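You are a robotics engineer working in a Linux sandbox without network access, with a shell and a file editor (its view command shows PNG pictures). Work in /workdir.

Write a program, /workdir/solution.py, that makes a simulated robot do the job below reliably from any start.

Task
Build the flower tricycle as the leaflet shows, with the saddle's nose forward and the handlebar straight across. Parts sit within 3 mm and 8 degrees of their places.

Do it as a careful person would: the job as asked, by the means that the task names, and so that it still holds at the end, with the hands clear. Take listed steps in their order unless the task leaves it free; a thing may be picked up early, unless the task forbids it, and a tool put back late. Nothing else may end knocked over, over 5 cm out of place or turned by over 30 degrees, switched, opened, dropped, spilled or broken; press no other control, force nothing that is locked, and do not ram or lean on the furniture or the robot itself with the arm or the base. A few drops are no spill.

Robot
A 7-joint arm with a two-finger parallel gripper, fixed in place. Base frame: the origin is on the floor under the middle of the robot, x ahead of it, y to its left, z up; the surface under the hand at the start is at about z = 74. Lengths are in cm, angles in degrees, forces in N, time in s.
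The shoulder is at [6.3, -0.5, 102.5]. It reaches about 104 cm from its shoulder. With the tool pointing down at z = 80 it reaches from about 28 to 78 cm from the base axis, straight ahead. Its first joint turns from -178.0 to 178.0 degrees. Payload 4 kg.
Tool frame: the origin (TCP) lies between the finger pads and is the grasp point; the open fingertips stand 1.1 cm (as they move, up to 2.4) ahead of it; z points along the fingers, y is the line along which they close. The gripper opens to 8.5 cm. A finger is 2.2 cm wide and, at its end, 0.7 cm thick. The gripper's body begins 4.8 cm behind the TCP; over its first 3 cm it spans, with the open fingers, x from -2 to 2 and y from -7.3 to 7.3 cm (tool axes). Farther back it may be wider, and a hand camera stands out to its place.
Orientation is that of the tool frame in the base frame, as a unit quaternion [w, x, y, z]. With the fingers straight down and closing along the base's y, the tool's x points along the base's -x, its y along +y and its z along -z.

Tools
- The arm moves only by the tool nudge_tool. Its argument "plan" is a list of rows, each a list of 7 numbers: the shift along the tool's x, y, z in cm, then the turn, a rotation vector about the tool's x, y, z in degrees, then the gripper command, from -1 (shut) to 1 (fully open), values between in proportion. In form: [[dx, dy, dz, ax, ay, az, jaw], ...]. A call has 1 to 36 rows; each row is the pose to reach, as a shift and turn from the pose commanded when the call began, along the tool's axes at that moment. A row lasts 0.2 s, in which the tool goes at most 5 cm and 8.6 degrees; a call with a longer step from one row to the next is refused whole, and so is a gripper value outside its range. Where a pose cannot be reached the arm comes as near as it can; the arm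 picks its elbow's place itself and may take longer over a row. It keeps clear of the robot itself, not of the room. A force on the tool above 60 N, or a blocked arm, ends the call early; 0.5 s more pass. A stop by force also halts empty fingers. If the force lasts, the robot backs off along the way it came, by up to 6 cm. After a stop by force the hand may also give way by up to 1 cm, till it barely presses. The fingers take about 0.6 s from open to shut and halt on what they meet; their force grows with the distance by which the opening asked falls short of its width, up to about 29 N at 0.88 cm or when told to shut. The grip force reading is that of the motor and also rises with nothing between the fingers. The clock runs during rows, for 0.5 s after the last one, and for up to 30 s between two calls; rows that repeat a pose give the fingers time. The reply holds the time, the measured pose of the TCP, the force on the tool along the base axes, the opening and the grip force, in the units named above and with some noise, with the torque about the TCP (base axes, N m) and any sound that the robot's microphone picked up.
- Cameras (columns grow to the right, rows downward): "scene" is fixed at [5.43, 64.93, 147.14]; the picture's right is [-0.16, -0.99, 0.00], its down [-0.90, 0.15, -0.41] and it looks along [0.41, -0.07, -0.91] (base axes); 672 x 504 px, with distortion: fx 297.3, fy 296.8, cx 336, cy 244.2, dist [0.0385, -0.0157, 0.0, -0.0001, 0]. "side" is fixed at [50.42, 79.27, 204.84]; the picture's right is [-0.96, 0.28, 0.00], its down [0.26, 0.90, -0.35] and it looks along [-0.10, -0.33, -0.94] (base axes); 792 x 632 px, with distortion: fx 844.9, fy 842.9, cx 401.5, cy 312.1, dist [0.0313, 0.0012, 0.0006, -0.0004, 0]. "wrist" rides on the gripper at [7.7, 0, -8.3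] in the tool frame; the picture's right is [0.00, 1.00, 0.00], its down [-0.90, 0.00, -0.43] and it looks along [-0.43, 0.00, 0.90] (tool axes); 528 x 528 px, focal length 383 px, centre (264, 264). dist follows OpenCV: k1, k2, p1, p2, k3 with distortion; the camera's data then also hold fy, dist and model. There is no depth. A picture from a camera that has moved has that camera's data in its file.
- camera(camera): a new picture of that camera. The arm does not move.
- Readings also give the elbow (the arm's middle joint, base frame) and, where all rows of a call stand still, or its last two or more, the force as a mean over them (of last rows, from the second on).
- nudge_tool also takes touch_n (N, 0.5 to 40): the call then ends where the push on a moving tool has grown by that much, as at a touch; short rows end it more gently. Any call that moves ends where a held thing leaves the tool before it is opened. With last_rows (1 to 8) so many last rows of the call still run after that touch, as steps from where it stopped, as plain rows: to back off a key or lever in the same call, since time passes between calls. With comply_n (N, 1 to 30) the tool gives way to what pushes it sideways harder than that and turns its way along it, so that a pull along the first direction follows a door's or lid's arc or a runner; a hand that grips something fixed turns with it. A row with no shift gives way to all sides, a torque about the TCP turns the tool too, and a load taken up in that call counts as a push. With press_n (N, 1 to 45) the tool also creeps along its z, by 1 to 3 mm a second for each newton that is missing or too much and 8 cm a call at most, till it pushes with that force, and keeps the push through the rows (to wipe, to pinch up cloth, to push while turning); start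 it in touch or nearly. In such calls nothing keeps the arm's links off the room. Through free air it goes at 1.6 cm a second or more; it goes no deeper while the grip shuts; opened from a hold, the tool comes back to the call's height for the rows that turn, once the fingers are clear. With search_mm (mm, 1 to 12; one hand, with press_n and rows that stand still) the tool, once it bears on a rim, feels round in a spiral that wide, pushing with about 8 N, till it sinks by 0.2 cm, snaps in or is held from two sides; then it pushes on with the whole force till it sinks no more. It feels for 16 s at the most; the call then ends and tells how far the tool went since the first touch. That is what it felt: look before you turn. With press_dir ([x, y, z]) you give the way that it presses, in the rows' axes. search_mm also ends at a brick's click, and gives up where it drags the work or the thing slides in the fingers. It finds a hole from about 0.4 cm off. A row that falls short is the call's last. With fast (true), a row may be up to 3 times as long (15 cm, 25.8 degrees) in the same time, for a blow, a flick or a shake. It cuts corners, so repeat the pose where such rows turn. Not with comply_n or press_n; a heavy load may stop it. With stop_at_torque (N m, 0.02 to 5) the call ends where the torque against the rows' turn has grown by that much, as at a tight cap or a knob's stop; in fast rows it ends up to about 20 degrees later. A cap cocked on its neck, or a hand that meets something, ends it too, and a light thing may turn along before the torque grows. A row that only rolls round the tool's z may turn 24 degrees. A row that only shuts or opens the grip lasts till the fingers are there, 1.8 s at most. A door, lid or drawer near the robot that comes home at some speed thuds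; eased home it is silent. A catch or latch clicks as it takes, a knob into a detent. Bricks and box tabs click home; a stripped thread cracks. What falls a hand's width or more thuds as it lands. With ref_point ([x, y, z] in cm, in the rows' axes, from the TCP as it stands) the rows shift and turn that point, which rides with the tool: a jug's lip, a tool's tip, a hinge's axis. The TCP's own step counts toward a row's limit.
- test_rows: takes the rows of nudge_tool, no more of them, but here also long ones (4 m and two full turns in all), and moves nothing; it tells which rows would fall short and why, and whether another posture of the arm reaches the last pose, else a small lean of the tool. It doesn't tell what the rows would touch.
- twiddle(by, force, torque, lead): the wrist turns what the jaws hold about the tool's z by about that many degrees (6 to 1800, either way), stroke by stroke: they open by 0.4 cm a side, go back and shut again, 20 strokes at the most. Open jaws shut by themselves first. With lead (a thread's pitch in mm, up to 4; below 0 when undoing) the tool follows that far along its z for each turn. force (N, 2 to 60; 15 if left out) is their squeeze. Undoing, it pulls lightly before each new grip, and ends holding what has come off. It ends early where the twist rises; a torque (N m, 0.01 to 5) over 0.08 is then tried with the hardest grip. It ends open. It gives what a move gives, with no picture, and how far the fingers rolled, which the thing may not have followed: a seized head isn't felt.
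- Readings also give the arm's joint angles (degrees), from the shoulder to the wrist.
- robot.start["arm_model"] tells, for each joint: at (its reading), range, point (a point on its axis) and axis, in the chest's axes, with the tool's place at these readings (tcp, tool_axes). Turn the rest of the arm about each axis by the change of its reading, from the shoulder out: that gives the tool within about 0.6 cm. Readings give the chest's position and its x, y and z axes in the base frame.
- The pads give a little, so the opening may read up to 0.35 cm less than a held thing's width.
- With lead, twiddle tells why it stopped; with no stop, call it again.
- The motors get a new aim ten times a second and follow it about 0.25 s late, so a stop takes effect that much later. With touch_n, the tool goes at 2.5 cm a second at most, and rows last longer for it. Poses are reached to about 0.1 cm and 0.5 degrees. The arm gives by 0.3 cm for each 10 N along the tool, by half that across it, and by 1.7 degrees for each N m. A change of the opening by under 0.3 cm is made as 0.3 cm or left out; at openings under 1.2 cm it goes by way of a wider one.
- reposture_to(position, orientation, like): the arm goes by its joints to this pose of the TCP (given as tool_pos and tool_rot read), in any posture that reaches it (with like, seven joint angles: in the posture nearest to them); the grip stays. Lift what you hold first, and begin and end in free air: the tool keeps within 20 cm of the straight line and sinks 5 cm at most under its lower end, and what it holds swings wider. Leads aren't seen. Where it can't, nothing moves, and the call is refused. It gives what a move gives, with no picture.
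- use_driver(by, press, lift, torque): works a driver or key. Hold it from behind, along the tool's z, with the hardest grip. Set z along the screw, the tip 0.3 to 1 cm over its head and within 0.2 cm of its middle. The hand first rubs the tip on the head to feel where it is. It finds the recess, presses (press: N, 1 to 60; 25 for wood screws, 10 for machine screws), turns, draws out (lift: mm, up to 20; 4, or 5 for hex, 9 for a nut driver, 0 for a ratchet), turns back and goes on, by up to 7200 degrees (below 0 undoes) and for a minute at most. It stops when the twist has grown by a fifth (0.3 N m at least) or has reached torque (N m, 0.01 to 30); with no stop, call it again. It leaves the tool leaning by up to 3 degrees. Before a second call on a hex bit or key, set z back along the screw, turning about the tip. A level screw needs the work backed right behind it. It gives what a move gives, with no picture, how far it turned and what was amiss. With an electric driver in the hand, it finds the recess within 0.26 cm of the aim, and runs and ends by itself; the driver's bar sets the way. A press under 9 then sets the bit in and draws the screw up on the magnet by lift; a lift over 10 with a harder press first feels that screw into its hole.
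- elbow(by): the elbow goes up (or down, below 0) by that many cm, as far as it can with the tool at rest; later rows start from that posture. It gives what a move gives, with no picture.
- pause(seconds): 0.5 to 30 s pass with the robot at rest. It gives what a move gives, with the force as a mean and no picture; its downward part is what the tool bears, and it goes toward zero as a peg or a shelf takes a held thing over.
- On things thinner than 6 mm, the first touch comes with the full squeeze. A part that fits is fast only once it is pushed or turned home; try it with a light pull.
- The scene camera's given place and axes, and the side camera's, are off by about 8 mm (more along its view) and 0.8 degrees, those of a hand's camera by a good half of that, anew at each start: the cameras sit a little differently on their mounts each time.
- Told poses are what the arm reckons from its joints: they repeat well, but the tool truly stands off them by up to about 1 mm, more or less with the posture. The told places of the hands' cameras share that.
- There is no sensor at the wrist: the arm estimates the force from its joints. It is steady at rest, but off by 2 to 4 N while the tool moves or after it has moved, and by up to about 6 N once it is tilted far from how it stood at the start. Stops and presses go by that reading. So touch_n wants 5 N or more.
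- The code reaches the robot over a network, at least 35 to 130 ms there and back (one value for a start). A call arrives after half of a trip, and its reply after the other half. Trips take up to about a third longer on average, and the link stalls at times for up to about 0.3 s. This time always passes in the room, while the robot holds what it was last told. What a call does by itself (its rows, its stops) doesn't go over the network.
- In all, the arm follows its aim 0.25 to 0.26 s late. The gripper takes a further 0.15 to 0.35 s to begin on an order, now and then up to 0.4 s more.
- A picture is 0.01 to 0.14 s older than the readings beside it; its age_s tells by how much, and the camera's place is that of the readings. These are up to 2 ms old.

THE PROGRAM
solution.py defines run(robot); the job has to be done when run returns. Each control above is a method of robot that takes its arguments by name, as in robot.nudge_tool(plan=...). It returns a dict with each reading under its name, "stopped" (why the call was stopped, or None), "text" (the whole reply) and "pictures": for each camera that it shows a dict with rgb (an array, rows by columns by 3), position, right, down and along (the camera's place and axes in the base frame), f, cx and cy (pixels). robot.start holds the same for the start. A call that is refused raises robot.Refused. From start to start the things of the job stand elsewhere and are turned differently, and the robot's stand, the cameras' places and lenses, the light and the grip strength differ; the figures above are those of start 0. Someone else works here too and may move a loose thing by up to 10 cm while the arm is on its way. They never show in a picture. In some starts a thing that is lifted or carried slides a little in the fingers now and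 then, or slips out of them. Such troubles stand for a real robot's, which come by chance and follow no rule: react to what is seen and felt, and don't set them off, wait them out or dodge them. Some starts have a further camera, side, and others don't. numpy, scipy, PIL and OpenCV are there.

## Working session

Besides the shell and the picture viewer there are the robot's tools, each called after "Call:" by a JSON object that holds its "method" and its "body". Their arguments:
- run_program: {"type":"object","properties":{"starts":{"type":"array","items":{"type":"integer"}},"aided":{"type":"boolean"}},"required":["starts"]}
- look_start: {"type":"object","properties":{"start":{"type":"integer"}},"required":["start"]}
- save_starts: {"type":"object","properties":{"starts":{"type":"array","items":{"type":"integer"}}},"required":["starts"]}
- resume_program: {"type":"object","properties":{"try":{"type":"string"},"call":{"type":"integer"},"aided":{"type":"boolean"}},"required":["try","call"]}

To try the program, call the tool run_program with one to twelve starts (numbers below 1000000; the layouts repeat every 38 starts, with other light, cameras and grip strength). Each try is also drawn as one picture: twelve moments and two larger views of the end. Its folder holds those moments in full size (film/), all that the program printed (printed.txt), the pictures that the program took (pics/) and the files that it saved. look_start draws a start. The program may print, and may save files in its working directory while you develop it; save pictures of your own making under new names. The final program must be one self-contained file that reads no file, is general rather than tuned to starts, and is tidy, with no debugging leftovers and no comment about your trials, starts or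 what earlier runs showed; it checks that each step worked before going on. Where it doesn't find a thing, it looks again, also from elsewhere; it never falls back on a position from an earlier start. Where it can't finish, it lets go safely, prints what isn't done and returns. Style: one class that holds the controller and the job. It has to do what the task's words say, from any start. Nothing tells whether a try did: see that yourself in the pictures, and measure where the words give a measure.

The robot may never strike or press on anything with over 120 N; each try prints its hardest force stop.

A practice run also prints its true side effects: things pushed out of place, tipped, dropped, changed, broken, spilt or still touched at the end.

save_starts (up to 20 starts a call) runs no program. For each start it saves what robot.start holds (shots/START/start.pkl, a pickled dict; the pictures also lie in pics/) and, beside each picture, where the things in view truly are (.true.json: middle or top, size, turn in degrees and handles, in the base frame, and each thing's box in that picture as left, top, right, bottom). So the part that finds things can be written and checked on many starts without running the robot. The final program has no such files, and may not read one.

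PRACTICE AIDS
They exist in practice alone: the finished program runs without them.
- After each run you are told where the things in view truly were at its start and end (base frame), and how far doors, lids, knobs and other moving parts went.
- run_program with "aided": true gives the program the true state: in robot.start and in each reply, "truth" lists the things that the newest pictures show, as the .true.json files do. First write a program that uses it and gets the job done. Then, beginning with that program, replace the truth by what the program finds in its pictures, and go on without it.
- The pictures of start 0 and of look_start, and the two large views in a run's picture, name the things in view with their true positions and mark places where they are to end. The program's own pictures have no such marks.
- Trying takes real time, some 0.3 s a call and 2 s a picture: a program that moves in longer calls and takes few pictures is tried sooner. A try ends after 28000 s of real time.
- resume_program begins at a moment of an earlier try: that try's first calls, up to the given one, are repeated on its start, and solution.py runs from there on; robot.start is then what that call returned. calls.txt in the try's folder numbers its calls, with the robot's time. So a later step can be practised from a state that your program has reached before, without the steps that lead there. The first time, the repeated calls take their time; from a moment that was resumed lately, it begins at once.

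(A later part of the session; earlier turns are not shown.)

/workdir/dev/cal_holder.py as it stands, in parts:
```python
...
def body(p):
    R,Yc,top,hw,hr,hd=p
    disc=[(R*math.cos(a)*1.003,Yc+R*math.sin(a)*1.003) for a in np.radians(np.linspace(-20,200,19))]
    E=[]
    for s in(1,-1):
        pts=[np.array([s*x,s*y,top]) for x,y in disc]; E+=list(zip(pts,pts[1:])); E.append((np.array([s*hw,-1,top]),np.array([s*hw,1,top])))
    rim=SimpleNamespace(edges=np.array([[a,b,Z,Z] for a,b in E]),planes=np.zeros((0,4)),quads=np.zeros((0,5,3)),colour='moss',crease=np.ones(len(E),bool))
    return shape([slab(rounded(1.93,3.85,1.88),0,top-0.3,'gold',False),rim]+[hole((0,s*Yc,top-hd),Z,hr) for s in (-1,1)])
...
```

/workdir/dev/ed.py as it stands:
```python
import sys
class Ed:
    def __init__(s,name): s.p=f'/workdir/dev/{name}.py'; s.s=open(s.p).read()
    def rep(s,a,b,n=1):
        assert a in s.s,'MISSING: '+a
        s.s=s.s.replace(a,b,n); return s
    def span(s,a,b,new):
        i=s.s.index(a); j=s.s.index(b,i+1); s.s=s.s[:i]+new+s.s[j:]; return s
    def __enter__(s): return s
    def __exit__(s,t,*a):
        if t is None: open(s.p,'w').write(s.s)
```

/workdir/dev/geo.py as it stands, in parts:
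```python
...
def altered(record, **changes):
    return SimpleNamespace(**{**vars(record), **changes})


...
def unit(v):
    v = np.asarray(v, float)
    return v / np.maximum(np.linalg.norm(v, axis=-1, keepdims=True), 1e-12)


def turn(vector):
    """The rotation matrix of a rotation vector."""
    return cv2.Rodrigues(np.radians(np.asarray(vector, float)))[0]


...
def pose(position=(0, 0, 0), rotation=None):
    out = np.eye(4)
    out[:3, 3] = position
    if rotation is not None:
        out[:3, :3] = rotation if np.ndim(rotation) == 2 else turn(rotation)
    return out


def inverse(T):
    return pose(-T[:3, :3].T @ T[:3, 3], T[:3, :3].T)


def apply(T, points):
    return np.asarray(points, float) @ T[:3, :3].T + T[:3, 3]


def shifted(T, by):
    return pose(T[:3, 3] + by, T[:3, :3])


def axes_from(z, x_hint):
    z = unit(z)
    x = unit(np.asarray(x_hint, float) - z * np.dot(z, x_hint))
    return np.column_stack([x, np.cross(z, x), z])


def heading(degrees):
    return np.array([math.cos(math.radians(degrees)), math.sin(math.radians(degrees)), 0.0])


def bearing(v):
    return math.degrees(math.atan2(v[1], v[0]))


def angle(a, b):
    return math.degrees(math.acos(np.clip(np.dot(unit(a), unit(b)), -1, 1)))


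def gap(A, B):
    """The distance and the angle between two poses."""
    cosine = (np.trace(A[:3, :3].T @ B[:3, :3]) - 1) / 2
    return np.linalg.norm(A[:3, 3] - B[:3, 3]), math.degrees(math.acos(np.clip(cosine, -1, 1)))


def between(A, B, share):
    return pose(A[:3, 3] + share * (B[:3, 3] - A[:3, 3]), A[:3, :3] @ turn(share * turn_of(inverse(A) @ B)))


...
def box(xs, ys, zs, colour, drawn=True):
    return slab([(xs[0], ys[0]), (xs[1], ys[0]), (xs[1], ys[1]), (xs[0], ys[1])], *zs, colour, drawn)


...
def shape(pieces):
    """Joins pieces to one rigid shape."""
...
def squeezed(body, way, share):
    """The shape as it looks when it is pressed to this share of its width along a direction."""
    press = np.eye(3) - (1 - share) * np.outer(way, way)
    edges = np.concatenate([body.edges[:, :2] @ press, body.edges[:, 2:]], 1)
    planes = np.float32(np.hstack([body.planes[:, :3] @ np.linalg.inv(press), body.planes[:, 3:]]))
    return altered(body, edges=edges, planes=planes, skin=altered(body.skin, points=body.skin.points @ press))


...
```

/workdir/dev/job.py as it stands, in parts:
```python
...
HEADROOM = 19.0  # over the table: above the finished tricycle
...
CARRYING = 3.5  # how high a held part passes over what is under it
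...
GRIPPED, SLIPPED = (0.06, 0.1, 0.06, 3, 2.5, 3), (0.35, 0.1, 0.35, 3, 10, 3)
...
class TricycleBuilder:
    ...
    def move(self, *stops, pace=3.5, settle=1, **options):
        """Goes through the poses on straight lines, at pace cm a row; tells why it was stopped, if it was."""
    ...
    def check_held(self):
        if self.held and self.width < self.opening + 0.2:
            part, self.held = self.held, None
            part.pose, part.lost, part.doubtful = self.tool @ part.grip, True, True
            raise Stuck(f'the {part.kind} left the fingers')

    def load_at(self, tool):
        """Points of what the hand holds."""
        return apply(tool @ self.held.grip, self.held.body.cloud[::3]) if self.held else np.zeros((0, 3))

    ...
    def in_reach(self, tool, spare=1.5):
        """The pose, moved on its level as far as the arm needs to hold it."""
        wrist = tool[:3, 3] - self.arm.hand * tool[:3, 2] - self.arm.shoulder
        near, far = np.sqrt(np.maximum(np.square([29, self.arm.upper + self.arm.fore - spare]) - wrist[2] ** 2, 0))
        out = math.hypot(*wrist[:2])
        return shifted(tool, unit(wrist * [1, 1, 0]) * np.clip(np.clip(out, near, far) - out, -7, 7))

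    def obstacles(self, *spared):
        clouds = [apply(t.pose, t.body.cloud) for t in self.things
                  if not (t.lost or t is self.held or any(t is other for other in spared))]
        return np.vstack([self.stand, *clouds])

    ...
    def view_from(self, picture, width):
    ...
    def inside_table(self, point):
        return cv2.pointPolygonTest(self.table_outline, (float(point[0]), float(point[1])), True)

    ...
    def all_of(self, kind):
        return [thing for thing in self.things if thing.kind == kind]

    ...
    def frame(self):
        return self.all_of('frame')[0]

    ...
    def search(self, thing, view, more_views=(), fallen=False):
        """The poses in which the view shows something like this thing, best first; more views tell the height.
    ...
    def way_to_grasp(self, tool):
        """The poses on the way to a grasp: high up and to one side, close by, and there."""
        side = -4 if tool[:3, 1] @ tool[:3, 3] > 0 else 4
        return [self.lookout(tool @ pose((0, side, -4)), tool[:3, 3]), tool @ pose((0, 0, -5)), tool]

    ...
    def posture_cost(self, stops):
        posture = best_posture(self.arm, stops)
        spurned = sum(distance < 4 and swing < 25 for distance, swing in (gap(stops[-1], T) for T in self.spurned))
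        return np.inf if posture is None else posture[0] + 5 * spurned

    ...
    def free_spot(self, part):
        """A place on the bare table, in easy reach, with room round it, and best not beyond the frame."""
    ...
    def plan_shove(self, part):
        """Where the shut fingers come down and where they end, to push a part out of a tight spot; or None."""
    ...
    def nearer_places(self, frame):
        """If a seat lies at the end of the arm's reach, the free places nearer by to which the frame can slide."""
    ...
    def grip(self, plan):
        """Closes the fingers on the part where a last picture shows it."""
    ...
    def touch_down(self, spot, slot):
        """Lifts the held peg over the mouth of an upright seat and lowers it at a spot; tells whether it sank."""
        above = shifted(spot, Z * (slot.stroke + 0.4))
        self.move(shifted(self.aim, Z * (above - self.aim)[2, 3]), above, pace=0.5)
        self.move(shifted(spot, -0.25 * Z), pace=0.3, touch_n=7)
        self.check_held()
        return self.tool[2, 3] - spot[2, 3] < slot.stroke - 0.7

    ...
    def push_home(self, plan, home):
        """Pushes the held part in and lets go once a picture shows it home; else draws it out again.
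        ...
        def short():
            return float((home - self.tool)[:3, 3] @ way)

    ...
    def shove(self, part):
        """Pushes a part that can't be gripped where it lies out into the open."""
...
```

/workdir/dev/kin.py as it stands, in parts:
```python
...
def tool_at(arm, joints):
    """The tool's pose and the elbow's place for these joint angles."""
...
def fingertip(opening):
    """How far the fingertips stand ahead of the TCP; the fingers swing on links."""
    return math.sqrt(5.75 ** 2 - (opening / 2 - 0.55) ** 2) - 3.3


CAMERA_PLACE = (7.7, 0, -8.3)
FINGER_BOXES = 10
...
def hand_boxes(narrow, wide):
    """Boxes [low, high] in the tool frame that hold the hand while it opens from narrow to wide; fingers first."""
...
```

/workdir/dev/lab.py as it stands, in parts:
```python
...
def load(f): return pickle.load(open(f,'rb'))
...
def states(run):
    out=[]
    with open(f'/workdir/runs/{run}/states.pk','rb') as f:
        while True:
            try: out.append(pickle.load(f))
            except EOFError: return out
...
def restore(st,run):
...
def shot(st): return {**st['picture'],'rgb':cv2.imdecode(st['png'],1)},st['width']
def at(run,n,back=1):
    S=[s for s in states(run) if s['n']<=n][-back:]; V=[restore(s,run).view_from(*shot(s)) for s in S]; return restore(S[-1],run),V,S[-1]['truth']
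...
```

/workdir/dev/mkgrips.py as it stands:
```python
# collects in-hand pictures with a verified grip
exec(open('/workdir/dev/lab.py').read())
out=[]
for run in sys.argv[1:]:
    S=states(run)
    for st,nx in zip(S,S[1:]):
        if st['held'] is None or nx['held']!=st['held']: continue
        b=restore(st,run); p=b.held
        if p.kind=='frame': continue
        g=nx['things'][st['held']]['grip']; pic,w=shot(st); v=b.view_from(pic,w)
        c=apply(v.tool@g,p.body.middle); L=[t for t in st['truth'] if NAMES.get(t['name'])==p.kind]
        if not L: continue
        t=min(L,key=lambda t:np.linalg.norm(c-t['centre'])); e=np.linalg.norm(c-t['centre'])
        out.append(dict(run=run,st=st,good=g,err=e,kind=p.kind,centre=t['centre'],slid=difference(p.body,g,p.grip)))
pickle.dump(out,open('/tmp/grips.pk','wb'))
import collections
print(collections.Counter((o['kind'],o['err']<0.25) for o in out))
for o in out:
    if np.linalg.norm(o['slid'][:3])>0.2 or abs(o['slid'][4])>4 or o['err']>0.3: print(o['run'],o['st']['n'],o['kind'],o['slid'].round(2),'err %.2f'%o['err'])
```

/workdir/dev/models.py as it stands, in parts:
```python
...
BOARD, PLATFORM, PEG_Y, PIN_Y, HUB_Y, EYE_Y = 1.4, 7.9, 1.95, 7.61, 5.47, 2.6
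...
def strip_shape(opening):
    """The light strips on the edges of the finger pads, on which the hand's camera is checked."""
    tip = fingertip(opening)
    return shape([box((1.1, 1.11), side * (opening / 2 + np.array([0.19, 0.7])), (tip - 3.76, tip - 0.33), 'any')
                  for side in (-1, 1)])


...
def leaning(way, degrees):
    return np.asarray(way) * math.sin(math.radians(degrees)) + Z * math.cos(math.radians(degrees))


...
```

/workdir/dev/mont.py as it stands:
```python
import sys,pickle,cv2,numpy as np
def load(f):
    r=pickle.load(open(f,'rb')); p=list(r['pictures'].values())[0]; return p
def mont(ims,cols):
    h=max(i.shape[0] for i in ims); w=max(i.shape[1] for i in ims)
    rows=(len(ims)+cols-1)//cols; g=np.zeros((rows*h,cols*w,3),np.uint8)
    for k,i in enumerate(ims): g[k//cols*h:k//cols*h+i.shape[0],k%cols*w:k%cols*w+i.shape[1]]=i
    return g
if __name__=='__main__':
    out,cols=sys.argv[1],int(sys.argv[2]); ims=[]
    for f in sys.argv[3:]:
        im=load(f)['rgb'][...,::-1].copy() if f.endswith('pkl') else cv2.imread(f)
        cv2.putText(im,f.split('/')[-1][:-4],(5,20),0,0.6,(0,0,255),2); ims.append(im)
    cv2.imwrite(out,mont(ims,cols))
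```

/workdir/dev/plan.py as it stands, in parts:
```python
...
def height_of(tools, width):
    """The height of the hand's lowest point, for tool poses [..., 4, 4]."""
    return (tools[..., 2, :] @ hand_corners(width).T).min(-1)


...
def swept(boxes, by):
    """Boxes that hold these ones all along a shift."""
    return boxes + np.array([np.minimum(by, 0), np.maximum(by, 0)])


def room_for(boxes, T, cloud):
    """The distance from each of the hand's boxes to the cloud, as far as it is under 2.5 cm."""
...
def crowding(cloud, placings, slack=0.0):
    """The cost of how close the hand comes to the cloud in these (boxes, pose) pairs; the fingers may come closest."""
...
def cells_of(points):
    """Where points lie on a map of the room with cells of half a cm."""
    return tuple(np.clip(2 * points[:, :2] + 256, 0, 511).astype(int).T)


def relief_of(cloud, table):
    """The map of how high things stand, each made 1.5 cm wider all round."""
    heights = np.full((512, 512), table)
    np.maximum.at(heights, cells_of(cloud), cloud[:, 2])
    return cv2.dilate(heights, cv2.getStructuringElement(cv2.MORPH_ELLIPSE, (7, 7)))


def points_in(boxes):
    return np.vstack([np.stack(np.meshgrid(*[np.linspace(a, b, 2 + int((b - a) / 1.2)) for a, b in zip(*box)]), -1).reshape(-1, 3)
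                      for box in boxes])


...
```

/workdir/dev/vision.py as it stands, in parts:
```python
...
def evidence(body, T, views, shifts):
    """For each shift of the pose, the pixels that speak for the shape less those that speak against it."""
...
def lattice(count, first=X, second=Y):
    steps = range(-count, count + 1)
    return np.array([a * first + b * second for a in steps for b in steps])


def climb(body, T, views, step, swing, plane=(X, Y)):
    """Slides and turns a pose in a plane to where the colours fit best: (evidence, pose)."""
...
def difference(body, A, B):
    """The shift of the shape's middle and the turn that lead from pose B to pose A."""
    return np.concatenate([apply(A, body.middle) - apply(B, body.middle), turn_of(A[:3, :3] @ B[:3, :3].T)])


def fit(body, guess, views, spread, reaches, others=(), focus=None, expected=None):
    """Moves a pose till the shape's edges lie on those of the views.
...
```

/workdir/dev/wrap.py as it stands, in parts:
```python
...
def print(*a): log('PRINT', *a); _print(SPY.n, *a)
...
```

```bash
cd /workdir; export OMP_NUM_THREADS=1 OPENBLAS_NUM_THREADS=1; python3 dev/mkgrips.py $(cd runs; ls -d 022_* 023_* 024_* 025_* 026_*) 2>&1 | cut -c1-400 | tail -90
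```

```text
Counter({('pin', np.True_): 315, ('wheel', np.True_): 307, ('axle', np.True_): 183, ('rose', np.True_): 145, ('saddle', np.True_): 119, ('holder', np.True_): 75, ('handlebar', np.True_): 70, ('axle', np.False_): 23, ('pin', np.False_): 20, ('saddle', np.False_): 19, ('rose', np.False_): 7, ('wheel', np.False_): 4})
022_start10 338 rose [-0.19  0.   -0.28 -0.7  -3.45  0.15] err 0.25
022_start12 174 wheel [ 0.   -0.    0.91 -0.47 -1.03  0.8 ] err 0.12
022_start12 178 wheel [ 0.13  0.03 -0.18 -0.02  0.73 -1.01] err 0.18
022_start6 223 wheel [-0.   -0.01  0.63  0.69  0.55 -0.23] err 0.06
022_start6 376 rose [ 0.17  0.04 -0.16 -2.01 -1.37  1.38] err 0.12
022_start6 462 handlebar [ 0.05 -0.   -0.76  0.26 -0.42 -0.15] err 0.15
022_start6 512 rose [-0.    0.06  0.    1.16  0.15 -0.44] err 0.70
022_start6 514 rose [-0.   -0.01 -0.    0.02 -0.1  -0.05] err 0.73
022_start6 517 rose [ 0.34  0.01  0.6   0.92 -0.87 -0.44] err 0.08
022_start9 94 pin [ 0.22 -0.02  0.08  0.05 -1.16  0.87] err 0.20
022_start9 118 pin [-0.02  0.01 -0.   -1.39 -0.19  0.05] err 0.33
023_start55 80 pin [ 0.23 -0.   -0.23 -0.57  1.85 -0.05] err 0.51
023_start55 82 pin [ 0.01  0.   -0.    0.07  0.23 -0.09] err 0.52
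023_start55 84 pin [-0.03  0.   -0.02 -0.22  0.52  0.19] err 0.50
023_start55 178 axle [-0.14 -0.03  0.29 -0.02 -2.61 -0.48] err 0.24
023_start55 305 rose [ 0.05  0.    0.21 -0.45 -2.42  0.2 ] err 0.20
023_start58 32 wheel [-0.03 -0.    0.51 -0.09  2.68  0.18] err 0.06
023_start58 182 wheel [-0.02  0.05  0.69 -0.41  1.24 -0.64] err 0.09
023_start58 263 axle [-0.12 -0.    0.31  0.   -3.22 -0.12] err 0.17
023_start58 273 axle [-0.29  0.03  1.19 -0.13 -4.65  1.47] err 0.27
023_start58 275 axle [ -0.35  -0.03   0.56   0.25 -10.83  -0.76] err 0.42
023_start58 277 axle [ 0.    0.   -0.01  0.02  0.08 -0.02] err 0.47
023_start58 280 axle [ 0.2   0.03 -0.65 -0.14  1.36  0.13] err 0.15
023_start58 299 axle [-0.19  0.01  0.35 -0.03 -0.67  0.55] err 0.22
023_start58 332 axle [-0.26 -0.    0.58 -0.15 -4.22 -0.35] err 0.37
023_start58 334 axle [ 0.    0.   -0.    0.07  0.04  0.07] err 0.31
023_start58 336 axle [0. 0. 0. 0. 0. 0.] err 0.33
023_start58 339 axle [0. 0. 0. 0. 0. 0.] err 0.31
023_start58 341 axle [0. 0. 0. 0. 0. 0.] err 0.36
023_start58 343 axle [0. 0. 0. 0. 0. 0.] err 0.32
023_start58 345 axle [0. 0. 0. 0. 0. 0.] err 0.32
023_start58 438 axle [-0.18  0.02  0.38  0.02 -1.04  0.33] err 0.23
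023_start58 502 axle [-0.02 -0.01  0.24  0.03  1.64 -0.11] err 0.30
023_start58 506 axle [ 0.   -0.   -0.   -0.04  0.04 -0.06] err 0.30
023_start59 164 pin [ 0.4  -0.    0.03  0.04 -0.7  -0.  ] err 0.24
023_start59 168 pin [ 0.01  0.    0.01 -0.   -0.41  0.15] err 0.31
023_start59 372 saddle [-0.22  0.01  0.28  2.3   2.02  0.  ] err 0.31
023_start59 375 saddle [ 0.01  0.02  0.01 -1.06  0.5   0.16] err 0.35
023_start60 155 pin [ 0.22 -0.01  0.12  0.12  0.01  0.21] err 0.24
023_start61 57 wheel [ 0.06  0.02  0.29 -0.34  0.02 -0.03] err 0.14
024_start54 58 wheel [ 0.03 -0.03  0.25  0.41 -0.6  -0.05] err 0.17
024_start54 273 rose [ 0.01  0.    0.02 -0.29 -1.25  0.09] err 0.31
024_start58 81 pin [ 0.04  0.03  0.13 -0.02  4.62 -0.48] err 0.07
024_start62 141 pin [-0.28 -0.02 -0.95  0.32 -3.75 -0.2 ] err 0.23
024_start63 27 wheel [-0.02 -0.01  0.63  0.13 -0.2  -0.17] err 0.09
024_start63 207 axle [ 0.07  0.   -0.22 -0.04 -2.26 -0.12] err 0.06
024_start65 28 wheel [ 0.3  -0.01 -0.5  -0.25 -2.19  0.06] err 0.05
025_start63 28 wheel [-0.03 -0.01  0.34  0.27 -0.69 -0.19] err 0.06
025_start63 54 wheel [-0.06 -0.01  0.62  0.18 -0.92 -0.13] err 0.04
025_start63 198 pin [-0.13 -0.    0.33 -0.24 -1.69 -0.03] err 0.05
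025_start63 200 pin [-0.12  0.01  0.41 -0.32  4.6   0.05] err 0.31
025_start65 112 pin [-0.    0.07 -0.01 -2.85  0.6  -0.32] err 0.32
025_start65 354 saddle [-0.37  0.04  0.48 -0.88 -0.88 -2.95] err 0.38
025_start65 356 saddle [-0.    0.    0.   -0.12  0.07  0.02] err 0.41
025_start65 358 saddle [-0.   -0.    0.    0.08 -0.   -0.02] err 0.42
025_start67 433 handlebar [ 0.12  0.    0.11  0.14  5.32 -0.22] err 0.12
025_start68 369 saddle [ 0.21 -0.08 -0.24 -0.32  2.63 -2.36] err 0.31
025_start68 371 saddle [ 0.   -0.   -0.    0.25  0.29 -0.18] err 0.30
025_start72 168 pin [-0.16  0.02 -0.22 -0.31 -0.94  0.36] err 0.10
025_start72 292 rose [-0.22 -0.01 -0.29 -1.12 -1.42  0.27] err 0.14
025_start72 353 saddle [ 0.09 -0.02  0.24 -2.71 -1.67  0.13] err 0.12
025_start72 376 saddle [0.01 0.02 0.01 0.   0.1  0.47] err 0.31
026_start51 281 holder [-0.   -0.01  0.33  0.77 -0.05 -0.57] err 0.09
026_start51 285 holder [ 0.01  0.    0.24 -0.18  0.36 -0.2 ] err 0.07
026_start51 442 handlebar [-0.01 -0.01 -0.44  0.06  0.03 -0.01] err 0.03
026_start73 33 wheel [-0.1  -0.05  1.68  0.67  0.8   0.37] err 0.30
026_start73 37 wheel [ 0.   -0.04 -0.    0.41  0.01  0.34] err 0.37
026_start73 40 wheel [-0.26  0.1  -0.   -1.36  0.29 -0.52] err 0.28
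026_start73 115 pin [-0.03  0.01 -0.03  0.02  0.1   0.  ] err 0.39
026_start73 117 pin [ 0.   -0.   -0.   -0.08 -0.07  0.02] err 0.38
026_start73 126 pin [ 0.01 -0.01  0.01  0.21 -1.36 -0.04] err 0.31
026_start75 360 saddle [-0.27  0.01  0.42  0.25  4.08  0.16] err 0.53
026_start75 362 saddle [-0.    0.   -0.   -0.04 -0.08  0.05] err 0.54
026_start75 364 saddle [-0.    0.    0.    0.    0.   -0.03] err 0.53
026_start75 367 saddle [-0.03 -0.   -0.01 -0.32  1.02  0.3 ] err 0.59
026_start75 371 saddle [ 0.    0.   -0.    0.06 -0.21 -0.18] err 0.61
026_start75 373 saddle [-0.    0.    0.   -0.14  0.17  0.07] err 0.62
026_start75 375 saddle [-0.    0.    0.   -0.12  0.07  0.04] err 0.61
026_start92 50 wheel [ 0.02  0.02  0.5  -0.17 -0.26 -0.11] err 0.08
026_start96 30 wheel [ 0.    0.01  0.36 -0.26  0.17  0.12] err 0.06
026_start96 337 saddle [-0.16  0.06  0.49 -0.16 -6.52  3.1 ] err 0.05
```

```bash
cd /workdir; export OMP_NUM_THREADS=1 OPENBLAS_NUM_THREADS=1; cat > dev/t31.py <<'E'
# firm against loose fits on the real in-hand pictures
exec(open('/workdir/dev/lab.py').read())
G=load('/tmp/grips.pk'); part,of=int(sys.argv[1]),2; out=[]
for o in G[part::of]:
    b=restore(o['st'],o['run']); p=b.held; v=b.view_from(*shot(o['st'])); body=p.body; seen=[v.in_hand]
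    if body.soft: body = squeezed(body, p.grip[1, :3], min(1, b.width / p.width))
    firm = fit(body, p.grip, seen[-1:], GRIPPED, (5, 3, 2, 2), expected=p.first_grip)
    slides, fall = lattice(10, Z, X) * body.radius / 14, np.r_[b.tool[2, :3] * [1, 0, 1], 0, 0, 0]
    slid = shifted(p.grip, slides[evidence(body, p.grip, seen[-1:], slides).argmax()])
    spread = np.diag(np.square(SLIPPED)) + np.outer(fall, fall) * body.radius
    loose = max([fit(body, T, seen[-1:], spread, (8, 5, 3, 2, 2), expected=p.grip) for T in (p.grip, slid, climb(body, slid, seen[-1:], body.radius / 20, 10, (Z, X))[1])], key=lambda f: f.support * f.agreement)
    c=apply(inverse(v.tool),np.array(o['centre'])); e=lambda T:np.linalg.norm(apply(T,p.body.middle)-c)
    d=difference(body,loose.pose,firm.pose); ray=unit(apply(firm.pose,body.middle)-CAMERA_PLACE)
    ev=[evidence(body,f.pose,seen,np.zeros((1,3)))[0] for f in (firm,loose)]
    out.append(dict(run=o['run'],n=o['st']['n'],kind=p.kind,prior=e(p.grip),firm=e(firm.pose),loose=e(loose.pose),fs=firm.support,ls=loose.support,fa=firm.agreement,la=loose.agreement,d=d,along=d[:3]@ray,across=np.linalg.norm(np.cross(d[:3],ray)),down=-d[:3]@b.tool[2,:3],ev=ev))
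pickle.dump(out,open(f'/tmp/t31_{part}.pk','wb'))
E
python3 dev/t31.py 0 & python3 dev/t31.py 1; wait; python3 - <<'E'
import pickle,numpy as np
R=sorted(pickle.load(open('/tmp/t31_0.pk','rb'))+pickle.load(open('/tmp/t31_1.pk','rb')),key=lambda r:(r['kind'],r['run'],r['n']))
for r in R:
    acc=r['ls']>(1.06 if r['kind']=='wheel' else 1.18)*r['fs']+3 and r['la']>r['fa']
    if (acc and r['kind']!='wheel' or r['loose']<r['firm']-0.12 and not acc or acc and r['loose']>r['firm']):
        print(r['kind'][:4],r['run'][1:3]+r['run'][9:],r['n'],'ACC' if acc else '   ','GOOD' if r['loose']<r['firm']-0.05 else 'BAD ' if r['loose']>r['firm']+0.05 else '    ','err %.2f %.2f %.2f'%(r['prior'],r['firm'],r['loose']),'ratio %.2f'%(r['ls']/r['fs']),'fa %.2f'%r['fa'],'al %.2f ac %.2f dn %.2f rot %.0f'%(r['along'],r['across'],r['down'],r['d'][4]),'ev %.2f'%(r['ev'][1]/r['ev'][0]))
E
```

```text
axle 2355 180     GOOD err 0.23 0.22 0.07 ratio 1.08 fa 0.80 al -0.17 ac 0.03 dn -0.15 rot 1 ev 1.02
axle 2355 182     GOOD err 0.27 0.26 0.08 ratio 1.02 fa 0.80 al -0.27 ac 0.02 dn -0.25 rot 3 ev 1.03
axle 2358 221     GOOD err 0.28 0.26 0.11 ratio 1.14 fa 0.76 al -0.20 ac 0.05 dn -0.20 rot 3 ev 0.99
axle 2358 223     GOOD err 0.29 0.29 0.12 ratio 1.15 fa 0.76 al -0.20 ac 0.06 dn -0.20 rot 3 ev 1.00
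axle 2358 225 ACC GOOD err 0.29 0.30 0.11 ratio 1.22 fa 0.67 al -0.22 ac 0.06 dn -0.22 rot 4 ev 1.04
axle 2358 273 ACC GOOD err 1.42 1.42 0.37 ratio 1.49 fa 0.34 al 1.06 ac 0.12 dn 0.94 rot -5 ev 1.08
axle 2358 275 ACC BAD  err 0.24 0.24 0.44 ratio 1.45 fa 0.44 al 0.68 ac 0.09 dn 0.62 rot -14 ev 1.07
axle 2358 277     GOOD err 0.48 0.47 0.28 ratio 1.14 fa 0.61 al -0.75 ac 0.03 dn -0.74 rot -4 ev 1.00
axle 2358 280 ACC GOOD err 0.58 0.58 0.26 ratio 1.40 fa 0.46 al -0.84 ac 0.05 dn -0.84 rot 1 ev 0.99
axle 2358 332     GOOD err 0.34 0.33 0.20 ratio 1.19 fa 0.62 al 0.39 ac 0.03 dn 0.38 rot -3 ev 0.98
axle 2358 334     GOOD err 0.32 0.31 0.06 ratio 1.18 fa 0.73 al -0.33 ac 0.02 dn -0.31 rot 3 ev 1.00
axle 2358 336     GOOD err 0.33 0.33 0.14 ratio 1.09 fa 0.65 al -0.21 ac 0.01 dn -0.20 rot 3 ev 1.00
axle 2358 339 ACC GOOD err 0.31 0.31 0.12 ratio 1.57 fa 0.50 al -0.41 ac 0.03 dn -0.41 rot 5 ev 1.05
axle 2358 341     GOOD err 0.36 0.35 0.13 ratio 1.13 fa 0.72 al -0.22 ac 0.01 dn -0.21 rot 2 ev 0.99
axle 2358 343     GOOD err 0.32 0.32 0.12 ratio 1.13 fa 0.74 al -0.21 ac 0.02 dn -0.21 rot 2 ev 1.02
axle 2358 345     GOOD err 0.32 0.32 0.13 ratio 1.12 fa 0.69 al -0.19 ac 0.03 dn -0.19 rot 1 ev 1.02
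axle 2358 356     GOOD err 0.21 0.20 0.04 ratio 1.15 fa 0.67 al -0.21 ac 0.01 dn -0.21 rot 2 ev 1.03
axle 2358 449 ACC      err 0.19 0.19 0.17 ratio 1.32 fa 0.58 al -0.35 ac 0.03 dn -0.35 rot 4 ev 1.03
axle 2358 458     GOOD err 0.21 0.19 0.05 ratio 1.06 fa 0.77 al -0.15 ac 0.01 dn -0.14 rot 2 ev 1.01
axle 2358 460     GOOD err 0.26 0.25 0.11 ratio 1.06 fa 0.75 al -0.15 ac 0.00 dn -0.14 rot 2 ev 1.00
axle 2358 462     GOOD err 0.21 0.20 0.07 ratio 1.05 fa 0.80 al -0.14 ac 0.00 dn -0.14 rot 2 ev 1.01
axle 2358 464     GOOD err 0.27 0.25 0.11 ratio 1.04 fa 0.76 al -0.16 ac 0.00 dn -0.16 rot 2 ev 1.01
axle 2358 466     GOOD err 0.24 0.23 0.10 ratio 1.18 fa 0.63 al -0.29 ac 0.03 dn -0.29 rot 4 ev 1.02
axle 2358 468     GOOD err 0.21 0.19 0.07 ratio 1.04 fa 0.83 al -0.15 ac 0.01 dn -0.15 rot 2 ev 1.01
axle 2358 481 ACC      err 0.22 0.21 0.18 ratio 1.34 fa 0.57 al -0.36 ac 0.03 dn -0.36 rot 4 ev 1.01
axle 2358 506     GOOD err 0.31 0.31 0.16 ratio 1.03 fa 0.69 al -0.21 ac 0.01 dn -0.19 rot 2 ev 1.01
axle 2358 509     GOOD err 0.23 0.25 0.06 ratio 1.09 fa 0.63 al -0.28 ac 0.02 dn -0.26 rot 3 ev 0.96
axle 2358 513 ACC GOOD err 0.27 0.29 0.17 ratio 1.47 fa 0.54 al -0.43 ac 0.04 dn -0.43 rot 5 ev 1.05
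axle 2358 515     GOOD err 0.22 0.21 0.06 ratio 1.09 fa 0.74 al -0.20 ac 0.00 dn -0.19 rot 2 ev 1.00
axle 2358 517     GOOD err 0.21 0.21 0.08 ratio 1.05 fa 0.76 al -0.18 ac 0.01 dn -0.17 rot 2 ev 1.00
axle 2358 522     GOOD err 0.24 0.23 0.08 ratio 1.08 fa 0.76 al -0.22 ac 0.02 dn -0.20 rot 3 ev 1.01
axle 2358 524     GOOD err 0.29 0.29 0.10 ratio 1.09 fa 0.75 al -0.20 ac 0.02 dn -0.19 rot 1 ev 1.01
axle 2463 207 ACC GOOD err 0.21 0.21 0.06 ratio 1.29 fa 0.66 al -0.20 ac 0.12 dn -0.22 rot -3 ev 1.05
hand 226 462 ACC GOOD err 0.62 0.61 0.08 ratio 2.68 fa 0.28 al -0.57 ac 0.36 dn -0.67 rot -2 ev 1.19
hand 2651 442 ACC GOOD err 0.41 0.40 0.03 ratio 1.68 fa 0.41 al -0.35 ac 0.24 dn -0.43 rot -1 ev 1.15
hold 2651 281 ACC GOOD err 0.37 0.31 0.08 ratio 1.41 fa 0.46 al 0.27 ac 0.10 dn 0.27 rot 0 ev 0.97
hold 2651 285 ACC GOOD err 0.30 0.26 0.07 ratio 1.27 fa 0.52 al 0.23 ac 0.08 dn 0.23 rot 0 ev 1.00
pin 229 94 ACC GOOD err 0.39 0.40 0.14 ratio 2.75 fa 0.23 al -0.18 ac 0.22 dn -0.28 rot -1 ev -4.23
pin 229 118     GOOD err 0.33 0.32 0.18 ratio 1.04 fa 0.75 al 0.15 ac 0.00 dn 0.12 rot 1 ev 1.06
pin 229 120     GOOD err 0.24 0.24 0.09 ratio 1.06 fa 0.69 al 0.19 ac 0.02 dn 0.16 rot 1 ev 1.02
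pin 229 159 ACC GOOD err 0.23 0.15 0.06 ratio 1.33 fa 0.46 al -0.09 ac 0.06 dn -0.11 rot 1 ev 1.63
pin 2355 80 ACC GOOD err 0.83 0.83 0.20 ratio 1.53 fa 0.49 al -0.65 ac 0.07 dn -0.48 rot -1 ev 0.94
pin 2355 82     GOOD err 0.52 0.52 0.16 ratio 1.07 fa 0.60 al -0.41 ac 0.04 dn -0.31 rot -2 ev 0.93
pin 2355 84     GOOD err 0.49 0.50 0.20 ratio 1.00 fa 0.58 al -0.31 ac 0.01 dn -0.25 rot -3 ev 0.93
pin 2359 164 ACC GOOD err 0.46 0.46 0.21 ratio 2.50 fa 0.30 al -0.29 ac 0.32 dn -0.43 rot 0 ev -1.28
pin 2360 155 ACC GOOD err 0.35 0.34 0.14 ratio 1.85 fa 0.34 al -0.16 ac 0.21 dn -0.26 rot 0 ev -1.38
pin 2462 141 ACC GOOD err 0.90 0.90 0.18 ratio 2.62 fa 0.23 al -0.57 ac 0.79 dn -0.96 rot -5 ev 0.36
pin 2463 130 ACC GOOD err 0.16 0.11 0.04 ratio 1.34 fa 0.51 al 0.00 ac 0.08 dn -0.05 rot 4 ev 1.00
pin 2563 198 ACC GOOD err 0.32 0.31 0.11 ratio 1.70 fa 0.47 al 0.40 ac 0.09 dn 0.38 rot 2 ev 1.19
pin 2563 200 ACC BAD  err 0.15 0.12 0.25 ratio 1.41 fa 0.58 al 0.34 ac 0.09 dn 0.33 rot 5 ev 1.17
pin 2563 202     GOOD err 0.25 0.24 0.05 ratio 1.10 fa 0.65 al -0.22 ac 0.02 dn -0.16 rot -1 ev 0.93
pin 2565 116     GOOD err 0.34 0.34 0.20 ratio 1.23 fa 0.51 al 0.14 ac 0.07 dn 0.14 rot 2 ev 0.90
pin 2567 151 ACC GOOD err 0.29 0.29 0.22 ratio 2.14 fa 0.30 al -0.07 ac 0.14 dn -0.14 rot -1 ev 2.35
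pin 2572 168 ACC GOOD err 0.31 0.32 0.08 ratio 1.94 fa 0.38 al -0.07 ac 0.26 dn -0.27 rot -1 ev 0.63
pin 2651 176 ACC GOOD err 0.31 0.28 0.15 ratio 1.62 fa 0.39 al -0.12 ac 0.07 dn -0.14 rot 2 ev 0.24
rose 2210 338 ACC GOOD err 0.50 0.50 0.25 ratio 2.21 fa 0.29 al -0.14 ac 0.31 dn -0.34 rot -3 ev 1.23
rose 226 376 ACC      err 0.17 0.13 0.11 ratio 1.23 fa 0.50 al -0.21 ac 0.04 dn -0.06 rot -1 ev 1.04
rose 226 512     GOOD err 0.70 0.70 0.48 ratio 1.16 fa 0.34 al 0.02 ac 0.31 dn 0.24 rot -5 ev 1.13
rose 226 517 ACC GOOD err 0.70 0.70 0.07 ratio 2.30 fa 0.27 al 0.35 ac 0.59 dn 0.68 rot -1 ev 1.74
rose 2355 305 ACC GOOD err 0.26 0.27 0.20 ratio 1.33 fa 0.45 al 0.15 ac 0.15 dn 0.21 rot -3 ev 1.08
rose 2454 277     GOOD err 0.22 0.24 0.10 ratio 1.03 fa 0.60 al 0.16 ac 0.02 dn 0.09 rot -1 ev 0.99
rose 2572 292 ACC GOOD err 0.46 0.47 0.14 ratio 2.89 fa 0.24 al -0.13 ac 0.35 dn -0.36 rot -1 ev 1.26
rose 2675 308     GOOD err 0.25 0.25 0.13 ratio 1.04 fa 0.70 al 0.14 ac 0.02 dn 0.08 rot -0 ev 0.99
sadd 2359 368 ACC BAD  err 0.23 0.22 0.36 ratio 1.25 fa 0.58 al 0.41 ac 0.06 dn 0.34 rot 6 ev 0.99
sadd 2359 370 ACC BAD  err 0.16 0.14 0.29 ratio 1.34 fa 0.55 al 0.38 ac 0.06 dn 0.32 rot 1 ev 1.00
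sadd 2361 321 ACC      err 0.24 0.22 0.22 ratio 1.58 fa 0.52 al -0.00 ac 0.10 dn 0.05 rot -2 ev 1.00
sadd 2464 343 ACC BAD  err 0.09 0.07 0.22 ratio 1.24 fa 0.57 al -0.23 ac 0.04 dn -0.20 rot -9 ev 1.00
sadd 2565 354 ACC      err 0.22 0.22 0.19 ratio 1.32 fa 0.49 al 0.40 ac 0.02 dn 0.31 rot -0 ev 1.01
sadd 2572 353 ACC GOOD err 0.37 0.33 0.06 ratio 4.89 fa 0.17 al 0.17 ac 0.21 dn 0.04 rot 1 ev 1.14
sadd 2572 376 ACC GOOD err 0.32 0.30 0.23 ratio 1.33 fa 0.23 al -0.21 ac 0.10 dn -0.22 rot -1 ev 1.04
sadd 2572 378 ACC GOOD err 0.26 0.25 0.17 ratio 1.41 fa 0.22 al -0.26 ac 0.10 dn -0.26 rot 0 ev 1.04
sadd 2572 380 ACC GOOD err 0.29 0.27 0.20 ratio 1.50 fa 0.19 al -0.28 ac 0.10 dn -0.26 rot 0 ev 1.08
sadd 2675 360 ACC BAD  err 0.04 0.05 0.53 ratio 1.27 fa 0.54 al 0.48 ac 0.05 dn 0.40 rot 4 ev 1.00
sadd 2696 337 ACC GOOD err 0.52 0.53 0.05 ratio 1.54 fa 0.57 al 0.51 ac 0.07 dn 0.48 rot -5 ev 1.07
whee 2212 178 ACC BAD  err 0.09 0.09 0.18 ratio 1.18 fa 0.46 al -0.21 ac 0.04 dn -0.16 rot 1 ev 1.00
whee 229 208 ACC BAD  err 0.04 0.04 0.20 ratio 1.11 fa 0.50 al -0.16 ac 0.04 dn -0.12 rot -1 ev 0.99
whee 2358 186 ACC BAD  err 0.08 0.08 0.21 ratio 1.11 fa 0.51 al -0.14 ac 0.04 dn -0.10 rot 0 ev 1.00
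whee 2565 196 ACC BAD  err 0.06 0.04 0.11 ratio 1.10 fa 0.54 al -0.07 ac 0.02 dn -0.07 rot -2 ev 1.00
whee 2572 218 ACC      err 0.09 0.12 0.14 ratio 1.10 fa 0.62 al -0.06 ac 0.01 dn -0.04 rot 2 ev 0.99
```

```bash
cd /workdir/dev; python3 - <<'E'
from ed import Ed
with Ed('job') as e:
    e.rep("""        if loose.support > (1.06 if part.kind == 'wheel' else 1.18) * firm.support + 3 and loose.agreement > firm.agreement:
""","""        margin = {'wheel': 1.06, 'saddle': 1.4}.get(part.kind, 1.18)  # a slide hardly shows on a rim; a sheen can feign one
        if loose.support > margin * firm.support + 3 and loose.agreement > firm.agreement:
""")
    e.span("    def touch_down(self, spot, slot):", "    def push_home(self, plan, home):",
'''    def touch_down(self, spot, rims):
        """Lifts the held peg over the heights at which it may meet a rim, and lowers it at a spot; tells whether it sank."""
        above = shifted(spot, Z * (max(rims) + 0.4 - spot[2, 3]))
        self.move(shifted(self.aim, Z * (above - self.aim)[2, 3]), above, pace=0.5)
        self.move(shifted(spot, -0.25 * Z), pace=0.3, touch_n=7)
        self.check_held()
        return self.tool[2, 3] < min(rims) - 0.6

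    def feel_for(self, home, slot):
        """Touches down on a spiral of spots round the mouth of an upright seat; tells whether the peg went in.

        A peg also sinks beside a thin tube, but only the hole has a rim just beyond it."""
        spacing, on_tube = 0.09 if slot.kind == 'pin' else 0.15, self.held.kind in ('saddle', 'handlebar')
        rims = self.tool[2, 3], home[2, 3] + slot.stroke
        for k in range(1, 13):
            out = heading(137.5 * k + 50 * slot.misses)
            spot = shifted(home, out * spacing * math.sqrt(k))
            if self.touch_down(spot, rims):
                if on_tube and self.touch_down(shifted(spot, 0.35 * out), rims):
                    home = shifted(home, -0.45 * out)
                elif not on_tube or self.touch_down(spot, rims):
                    return True
        return False

''')
    e.rep("blocked = slot.misses and not level and short() > slot.stroke - 0.4","blocked = slot.misses and not level and short() > 0.6 * slot.stroke")
    e.span("    def low_way(self, target, joints):", "    # ------------------------------------------------------------ looking",
'''    def canted(self, path):
        """The path with a held wheel tilted between its ends, so that it would topple and not roll away if it fell."""
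        axes = [(T @ self.held.grip)[:3, 2] for T in path]
        if self.held.kind != 'wheel' or max(abs(axis[2]) for axis in axes) > 0.25:
            return path
        outward = sum(axis @ unit(T[:3, 3] * [1, 1, 0]) * (math.hypot(*T[:2, 3]) - 48) for axis, T in zip(axes, path))
        cants = [math.copysign(min(CANT, 7 * k, 7 * (len(path) - 1 - k)), outward) for k in range(len(path))]
        return [pose(T[:3, 3], turn(unit(np.cross(axis, Z)) * cant) @ T[:3, :3]) for T, axis, cant in zip(path, axes, cants)]

    def low_way(self, target, joints):
        """The straight way to a pose, or to over it, no higher than the things under it call for; or None."""
        change, relief = joints - self.joints, relief_of(self.obstacles(), self.table)
        if joints[5] * self.joints[5] < 0 or abs(change[4]) > 100 or any(thing.lost for thing in self.things):
            return None
        shares = np.linspace(0, 1, 3 + int(max(gap(self.tool, target)[0] / 1.5, np.abs(change).max() / 5)))
        plain = [pose(between(self.tool, target, share)[:3, 3], tool_at(self.arm, self.joints + share * change)[0][:3, :3])
                 for share in shares]
        hand, order = points_in(hand_boxes(self.held.width, self.held.width)), np.arange(len(shares))
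        ramps = 1.8 * np.maximum(np.abs(order - order[:, None]) - 1, 0)
        for path in (self.canted(plain), plain):
            clouds = [np.vstack([apply(T, hand) - 2 * Z, self.load_at(T) - CARRYING * Z]) for T in path]
            lifts = np.array([(relief[cells_of(cloud)] - cloud[:, 2]).max() for cloud in clouds])
            lifts[[0, -1]] = np.maximum(lifts[[0, -1]], 0)
            heights = (np.array(path)[:, 2, 3] + lifts - ramps).max(1)
            path = [shifted(T, Z * (height - T[2, 3])) for T, height in zip(path, heights)]
            if max(heights) < self.table + HEADROOM + 14 and all(gap(T, self.in_reach(T, 0.7))[0] < 0.1 for T in path):
                return path
        return None

''')
    e.rep("CARRYING = 3.5  # how high a held part passes over what is under it\n","CARRYING, CANT = 3.5, 25  # how high a held part passes over what is under it; how far a wheel is tilted on its way\n")
    e.rep("SHOVE = 5.0  # how far a part that can't be gripped is pushed\n","SHOVES = 5.0, 2.5  # how far a part that can't be gripped may be pushed\n")
    e.span("    def plan_shove(self, part):", "    def nearer_places(self, frame):",
'''    def plan_shove(self, part):
        """Where the shut fingers come down and where they end, to push a part out of a tight spot; or None."""
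        own, cloud, boxes = apply(part.pose, part.body.cloud), self.obstacles(part), swept(hand_boxes(0, 0), -5 * Z)
        middle, floor = own.mean(0), max(own[:, 2].min(), self.table)
        around, choices, best = cKDTree(cloud[cloud[:, 2] > floor + 0.3]), [], (np.inf, None)
        for way, length in itertools.product(range(0, 360, 15), SHOVES):
            end = middle + length * heading(way)
            gaps = around.query(own[::3] + np.linspace(0.1, 1, 10)[:, None, None] * (end - middle))[0].min(1)
            cost = (3 * (gaps < 0.25).sum() - 2 * min(gaps[-1], 4) - min(around.query(end + 6 * Z)[0], 8) - length
                    + 0.2 * abs(np.linalg.norm(end[:2]) - 54))
            if self.inside_table(end) > min(8, self.inside_table(middle)):
                choices += [(cost + 3 * abs(side) + abs(tilt) / 30, way, length, yaw, tilt, side)
                            for yaw in range(0, 360, 45) for tilt in (0, -30, 30, 50, 65) for side in (0, -0.7, 0.7)]
        for cost, way, length, yaw, tilt, side in sorted(choices):
            if cost > best[0] - 2:
                break
            push, tool = heading(way), pose(rotation=axes_from(-Z, heading(way + yaw)) @ turn(-Y * tilt))
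            place = middle + side * heading(way + 90) - fingertip(0) * tool[:3, 2]
            tool = shifted(tool, [*place[:2], floor + 0.25 - height_of(tool, 0)])
            if room_for(boxes, tool, own)[:FINGER_BOXES].min() > 0.1 or crowding(cloud, [(boxes, tool)]) == np.inf:
                continue
            back = next(by for by in itertools.count(1, 0.25) if room_for(boxes, shifted(tool, -by * push), own).min() > 0.3)
            first, last = shifted(tool, -back * push), shifted(tool, (length - back) * push)
            cost += crowding(cloud, [(boxes, between(first, last, k / 4)) for k in range(5)])
            if cost < best[0] and (cost := cost + self.posture_cost(self.way_to_grasp(first))) < best[0]:
                best = cost, (first, last)
        return best[1]

''')
with Ed('models') as e:
    e.rep("""                   + [dict(up=heading(corner)) for corner in (-32, 32)]
""","""                   + [dict(up=heading(corner)) for corner in (-32, 32)] + [dict(up=leaning(X, tilt)) for tilt in (-56, 58)]
""")
    e.span("def finger_shape(opening):","def strip_shape(opening):",
'''def finger_shape(opening):
    """What the hand's camera sees of the fingers and the palm."""
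    boxes = hand_boxes(opening, opening)[:FINGER_BOXES // 2]
    return shape([box(xs, side * np.maximum(ys, opening / 2), zs, 'black', False)
                  for xs, ys, zs in boxes.transpose(0, 2, 1) for side in (-1, 1)]
                 + [box((-2, 2.2), (-3, 3), (-8, -4.6), 'black', False)])


''')
E
cd ..; export OMP_NUM_THREADS=1; cat > /tmp/a.py <<'E'
exec(open('/workdir/dev/lab.py').read())
ims=[]
for run,n in (('026_start75',391),('026_start73',161),('026_start92',186),('026_start96',30),('026_start74',146),('025_start67',487)):
    b,V,tr=at(run,n,1); v=V[-1]
    m=np.ascontiguousarray(v.rgb[...,::-1]); m[v.free==0]=m[v.free==0]//2+np.uint8([0,0,120]); ims.append(m[330:])
cv2.imwrite('/tmp/v.png',np.vstack([np.hstack(ims[k:k+2]) for k in (0,2,4)]))
b,V,tr=at('026_start75',391,1)
for f in b.search(b.all_of('saddle')[0],V[-1]): print(f.pose[:3,3],f.quality,f.share,f.colour,f.agreement,angle(f.pose[:3,2],Z))
E
rm -f /tmp/v.png; python3 /tmp/a.py
```

```text
[46.967 48.232 75.314] 0.8638509901648902 0.9999999999999998 0.969644742310557 0.8908943167230795 57.94105101912346
```

View /tmp/v.png

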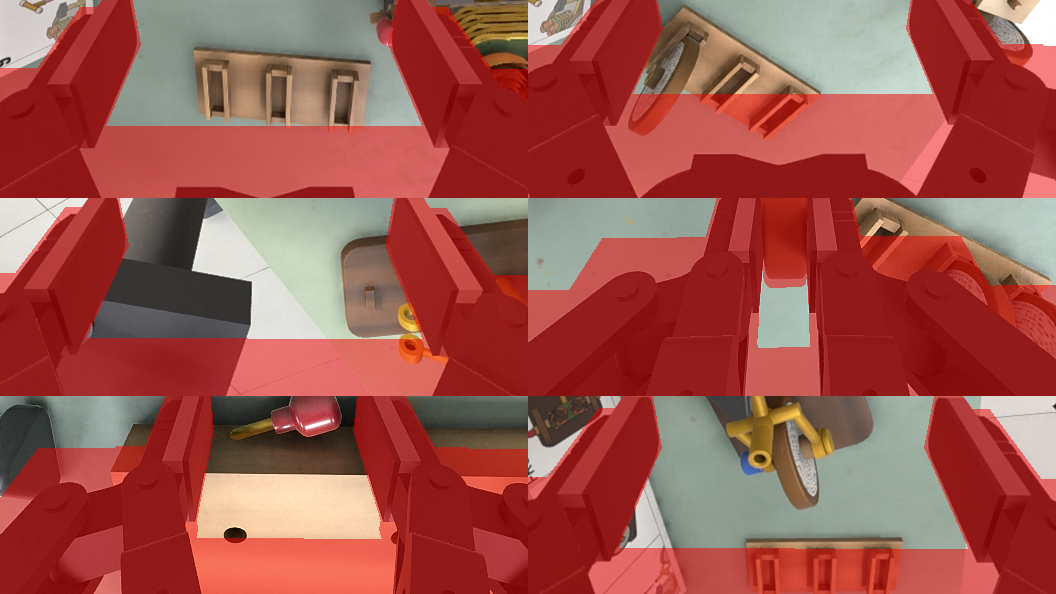

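```bash
cd /workdir/dev; python3 - <<'E'
from ed import Ed
with Ed('models') as e:
    e.rep("box((-2, 2.2), (-3, 3), (-8, -4.6), 'black', False)","box((-1, 1), (-3.5, 3.5), (-8, -4.6), 'black', False)")
E
cat > t32.py <<'E'
# parts lying on the frame's board: grasp or shove
exec(open('/workdir/dev/lab.py').read())
run=sys.argv[1]; S=states(run); rnd=np.random.default_rng(int(os.environ.get('SEED',0)))
for kind in sys.argv[2].split(','):
  st=[s for s in S if s['held'] is not None and s['things'][s['held']]['kind']==kind][-1]; res=[]
  for rep in range(int(os.environ.get('N',6))):
    b=restore(st,run); p=b.held; b.held=None; b.spurned=[]; b.tried=p; b.parking.part=None; body=p.body; F=b.frame.pose
    rests=[r for r in body.rests if abs(r.pose[2,3]+(body.corners@r.up).min())<0.1 and r.up[2]<0.99]
    tree=cKDTree(b.obstacles(p))
    while True:
        rest=rests[rnd.integers(len(rests))] if kind in('saddle','holder','rose') else rests[0]
        T=pose(Z*BOARD,Z*rnd.uniform(0,360))@rest.pose; at_=np.array([rnd.uniform(-13,13),rnd.uniform(-6,6),0]); T=F@shifted(T,at_-apply(T,body.middle)*[1,1,0])
        own=apply(T,body.cloud); own=own[own[:,2]>b.table+BOARD+0.35]
        if tree.query(own)[0].min()>0.25: break
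    p.pose=T; txt=f'{kind} at {at_[:2].round(0)}: '; t0=time.time(); spot=b.free_spot(p)
    goals=np.array([pose(spot,Z*(bearing(spot)+yaw))@r.pose@same for r in body.rests if r.handy for yaw in range(0,360,60) for same in body.alike])
    for _ in range(4):
        aside=SimpleNamespace(slot=None,goals=goals,costs=np.zeros(len(goals)),way=-Z,stroke=0.3,known={})
        plan=b.plan(p,aside,40) or b.plan(p,altered(aside,goals=pose(Z)@goals),40)
        if plan: txt+=f'GRASP w{plan.width:.1f}:{plan.cost:.0f}'; res.append(_); break
        t1=time.time(); e=b.plan_shove(p)
        if e is None: txt+='NONE'; res.append(9); break
        d=(e[1]-e[0])[:3,3]; b.spurned.append(e[0]); p.pose=shifted(p.pose,d*(1-0.4/np.linalg.norm(d))); m=apply(inverse(F)@p.pose,body.middle)
        if (np.abs(m[:2])>[14,6.75]).any(): 
            out=np.sign(m)*(np.abs(m)>[14,6.75,99])*np.maximum(0,np.array([14,6.75,0])+body.radius*0.7-np.abs(m)); p.pose=shifted(p.pose,F[:3,:3]@out-Z*BOARD*(m[2]-apply(rest.pose,body.middle)[2]>1))
        txt+=f'shove({(F[:3,:3].T@d)[:2].round(1)} t{angle(e[0][:3,2],-Z):.0f} {time.time()-t1:.0f}s) '
    else: res.append(8)
    print(txt,'%.0fs'%(time.time()-t0),flush=True)
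  print(kind,res)
E
cd ..; export OMP_NUM_THREADS=1 OPENBLAS_NUM_THREADS=1; (N=12 timeout 550 python3 dev/t32.py 026_start96 pin,rose > /tmp/o1 2>&1 &  N=8 timeout 550 python3 dev/t32.py 026_start74 saddle,axle,handlebar > /tmp/o2 2>&1; wait); cat /tmp/o1 /tmp/o2
```

```text
pin at [8. 5.]: GRASP w4.0:8 2s
pin at [ 8. -6.]: GRASP w4.0:10 3s
pin at [-12.   3.]: shove([ 0.4 -2.5] t30 5s) shove([ 1.6 -1.9] t30 6s) NONE 158s
pin at [9. 0.]: shove([-0.8 -2.4] t50 2s) shove([-4.9 -0.9] t30 4s) GRASP w1.8:21 71s
pin at [-2. -6.]: GRASP w1.6:4 1s
pin at [4. 2.]: NONE 40s
pin at [-3.  6.]: GRASP w1.6:4 1s
pin at [-3. -4.]: NONE 49s
pin at [ 1. -2.]: NONE 49s
pin at [10.  5.]: GRASP w1.6:5 1s
pin at [ 2. -2.]: shove([-2.1  1.4] t30 7s) NONE 96s
pin at [-7.  1.]: NONE 62s
saddle at [11.  4.]: GRASP w4.3:9 8s
saddle at [ 9. -6.]: GRASP w1.1:5 1s
saddle at [-2. -6.]: GRASP w4.4:14 4s
saddle at [13.  6.]: GRASP w1.1:4 0s
saddle at [10.  5.]: GRASP w1.1:5 0s
saddle at [ 2. -2.]: NONE 39s
saddle at [-3.  5.]: shove([-2.4 -0.6] t30 12s) NONE 167s
saddle at [ 3. -5.]: GRASP w3.1:10 1s
saddle [0, 0, 0, 0, 0, 9, 9, 0]
axle at [-11.  -2.]: GRASP w2.0:8 4s
axle at [-11.   1.]: NONE 41s
axle at [ 4. -4.]: GRASP w2.0:2 1s
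axle at [13.  5.]: GRASP w2.0:1 0s
axle at [5. 5.]: GRASP w2.0:2 1s
axle at [6. 5.]: GRASP w7.0:19 7s
axle at [-13.   4.]: GRASP w2.0:1 1s
axle at [12. -4.]: GRASP w7.0:13 6s
axle [0, 9, 0, 0, 0, 0, 0, 0]
handlebar at [-7.  4.]: NONE 32s
handlebar at [11. -6.]: GRASP w1.2:11 1s
handlebar at [ 3. -6.]: NONE 29s
handlebar at [11. -5.]: GRASP w7.3:17 1s
handlebar at [-11.  -2.]: shove([1.8 1.7] t30 4s) NONE 58s
handlebar at [3. 6.]: shove([-2.4  4.4] t50 4s) GRASP w1.2:8 15s
handlebar at [-12.   4.]: shove([-1.4 -4.8] t30 5s) shove([-2.4  4.4] t30 3s) GRASP w1.2:4 42s
handlebar at [ 9. -6.]: GRASP w7.5:13 1s
handlebar [9, 0, 9, 0, 9, 1, 2, 0]
```

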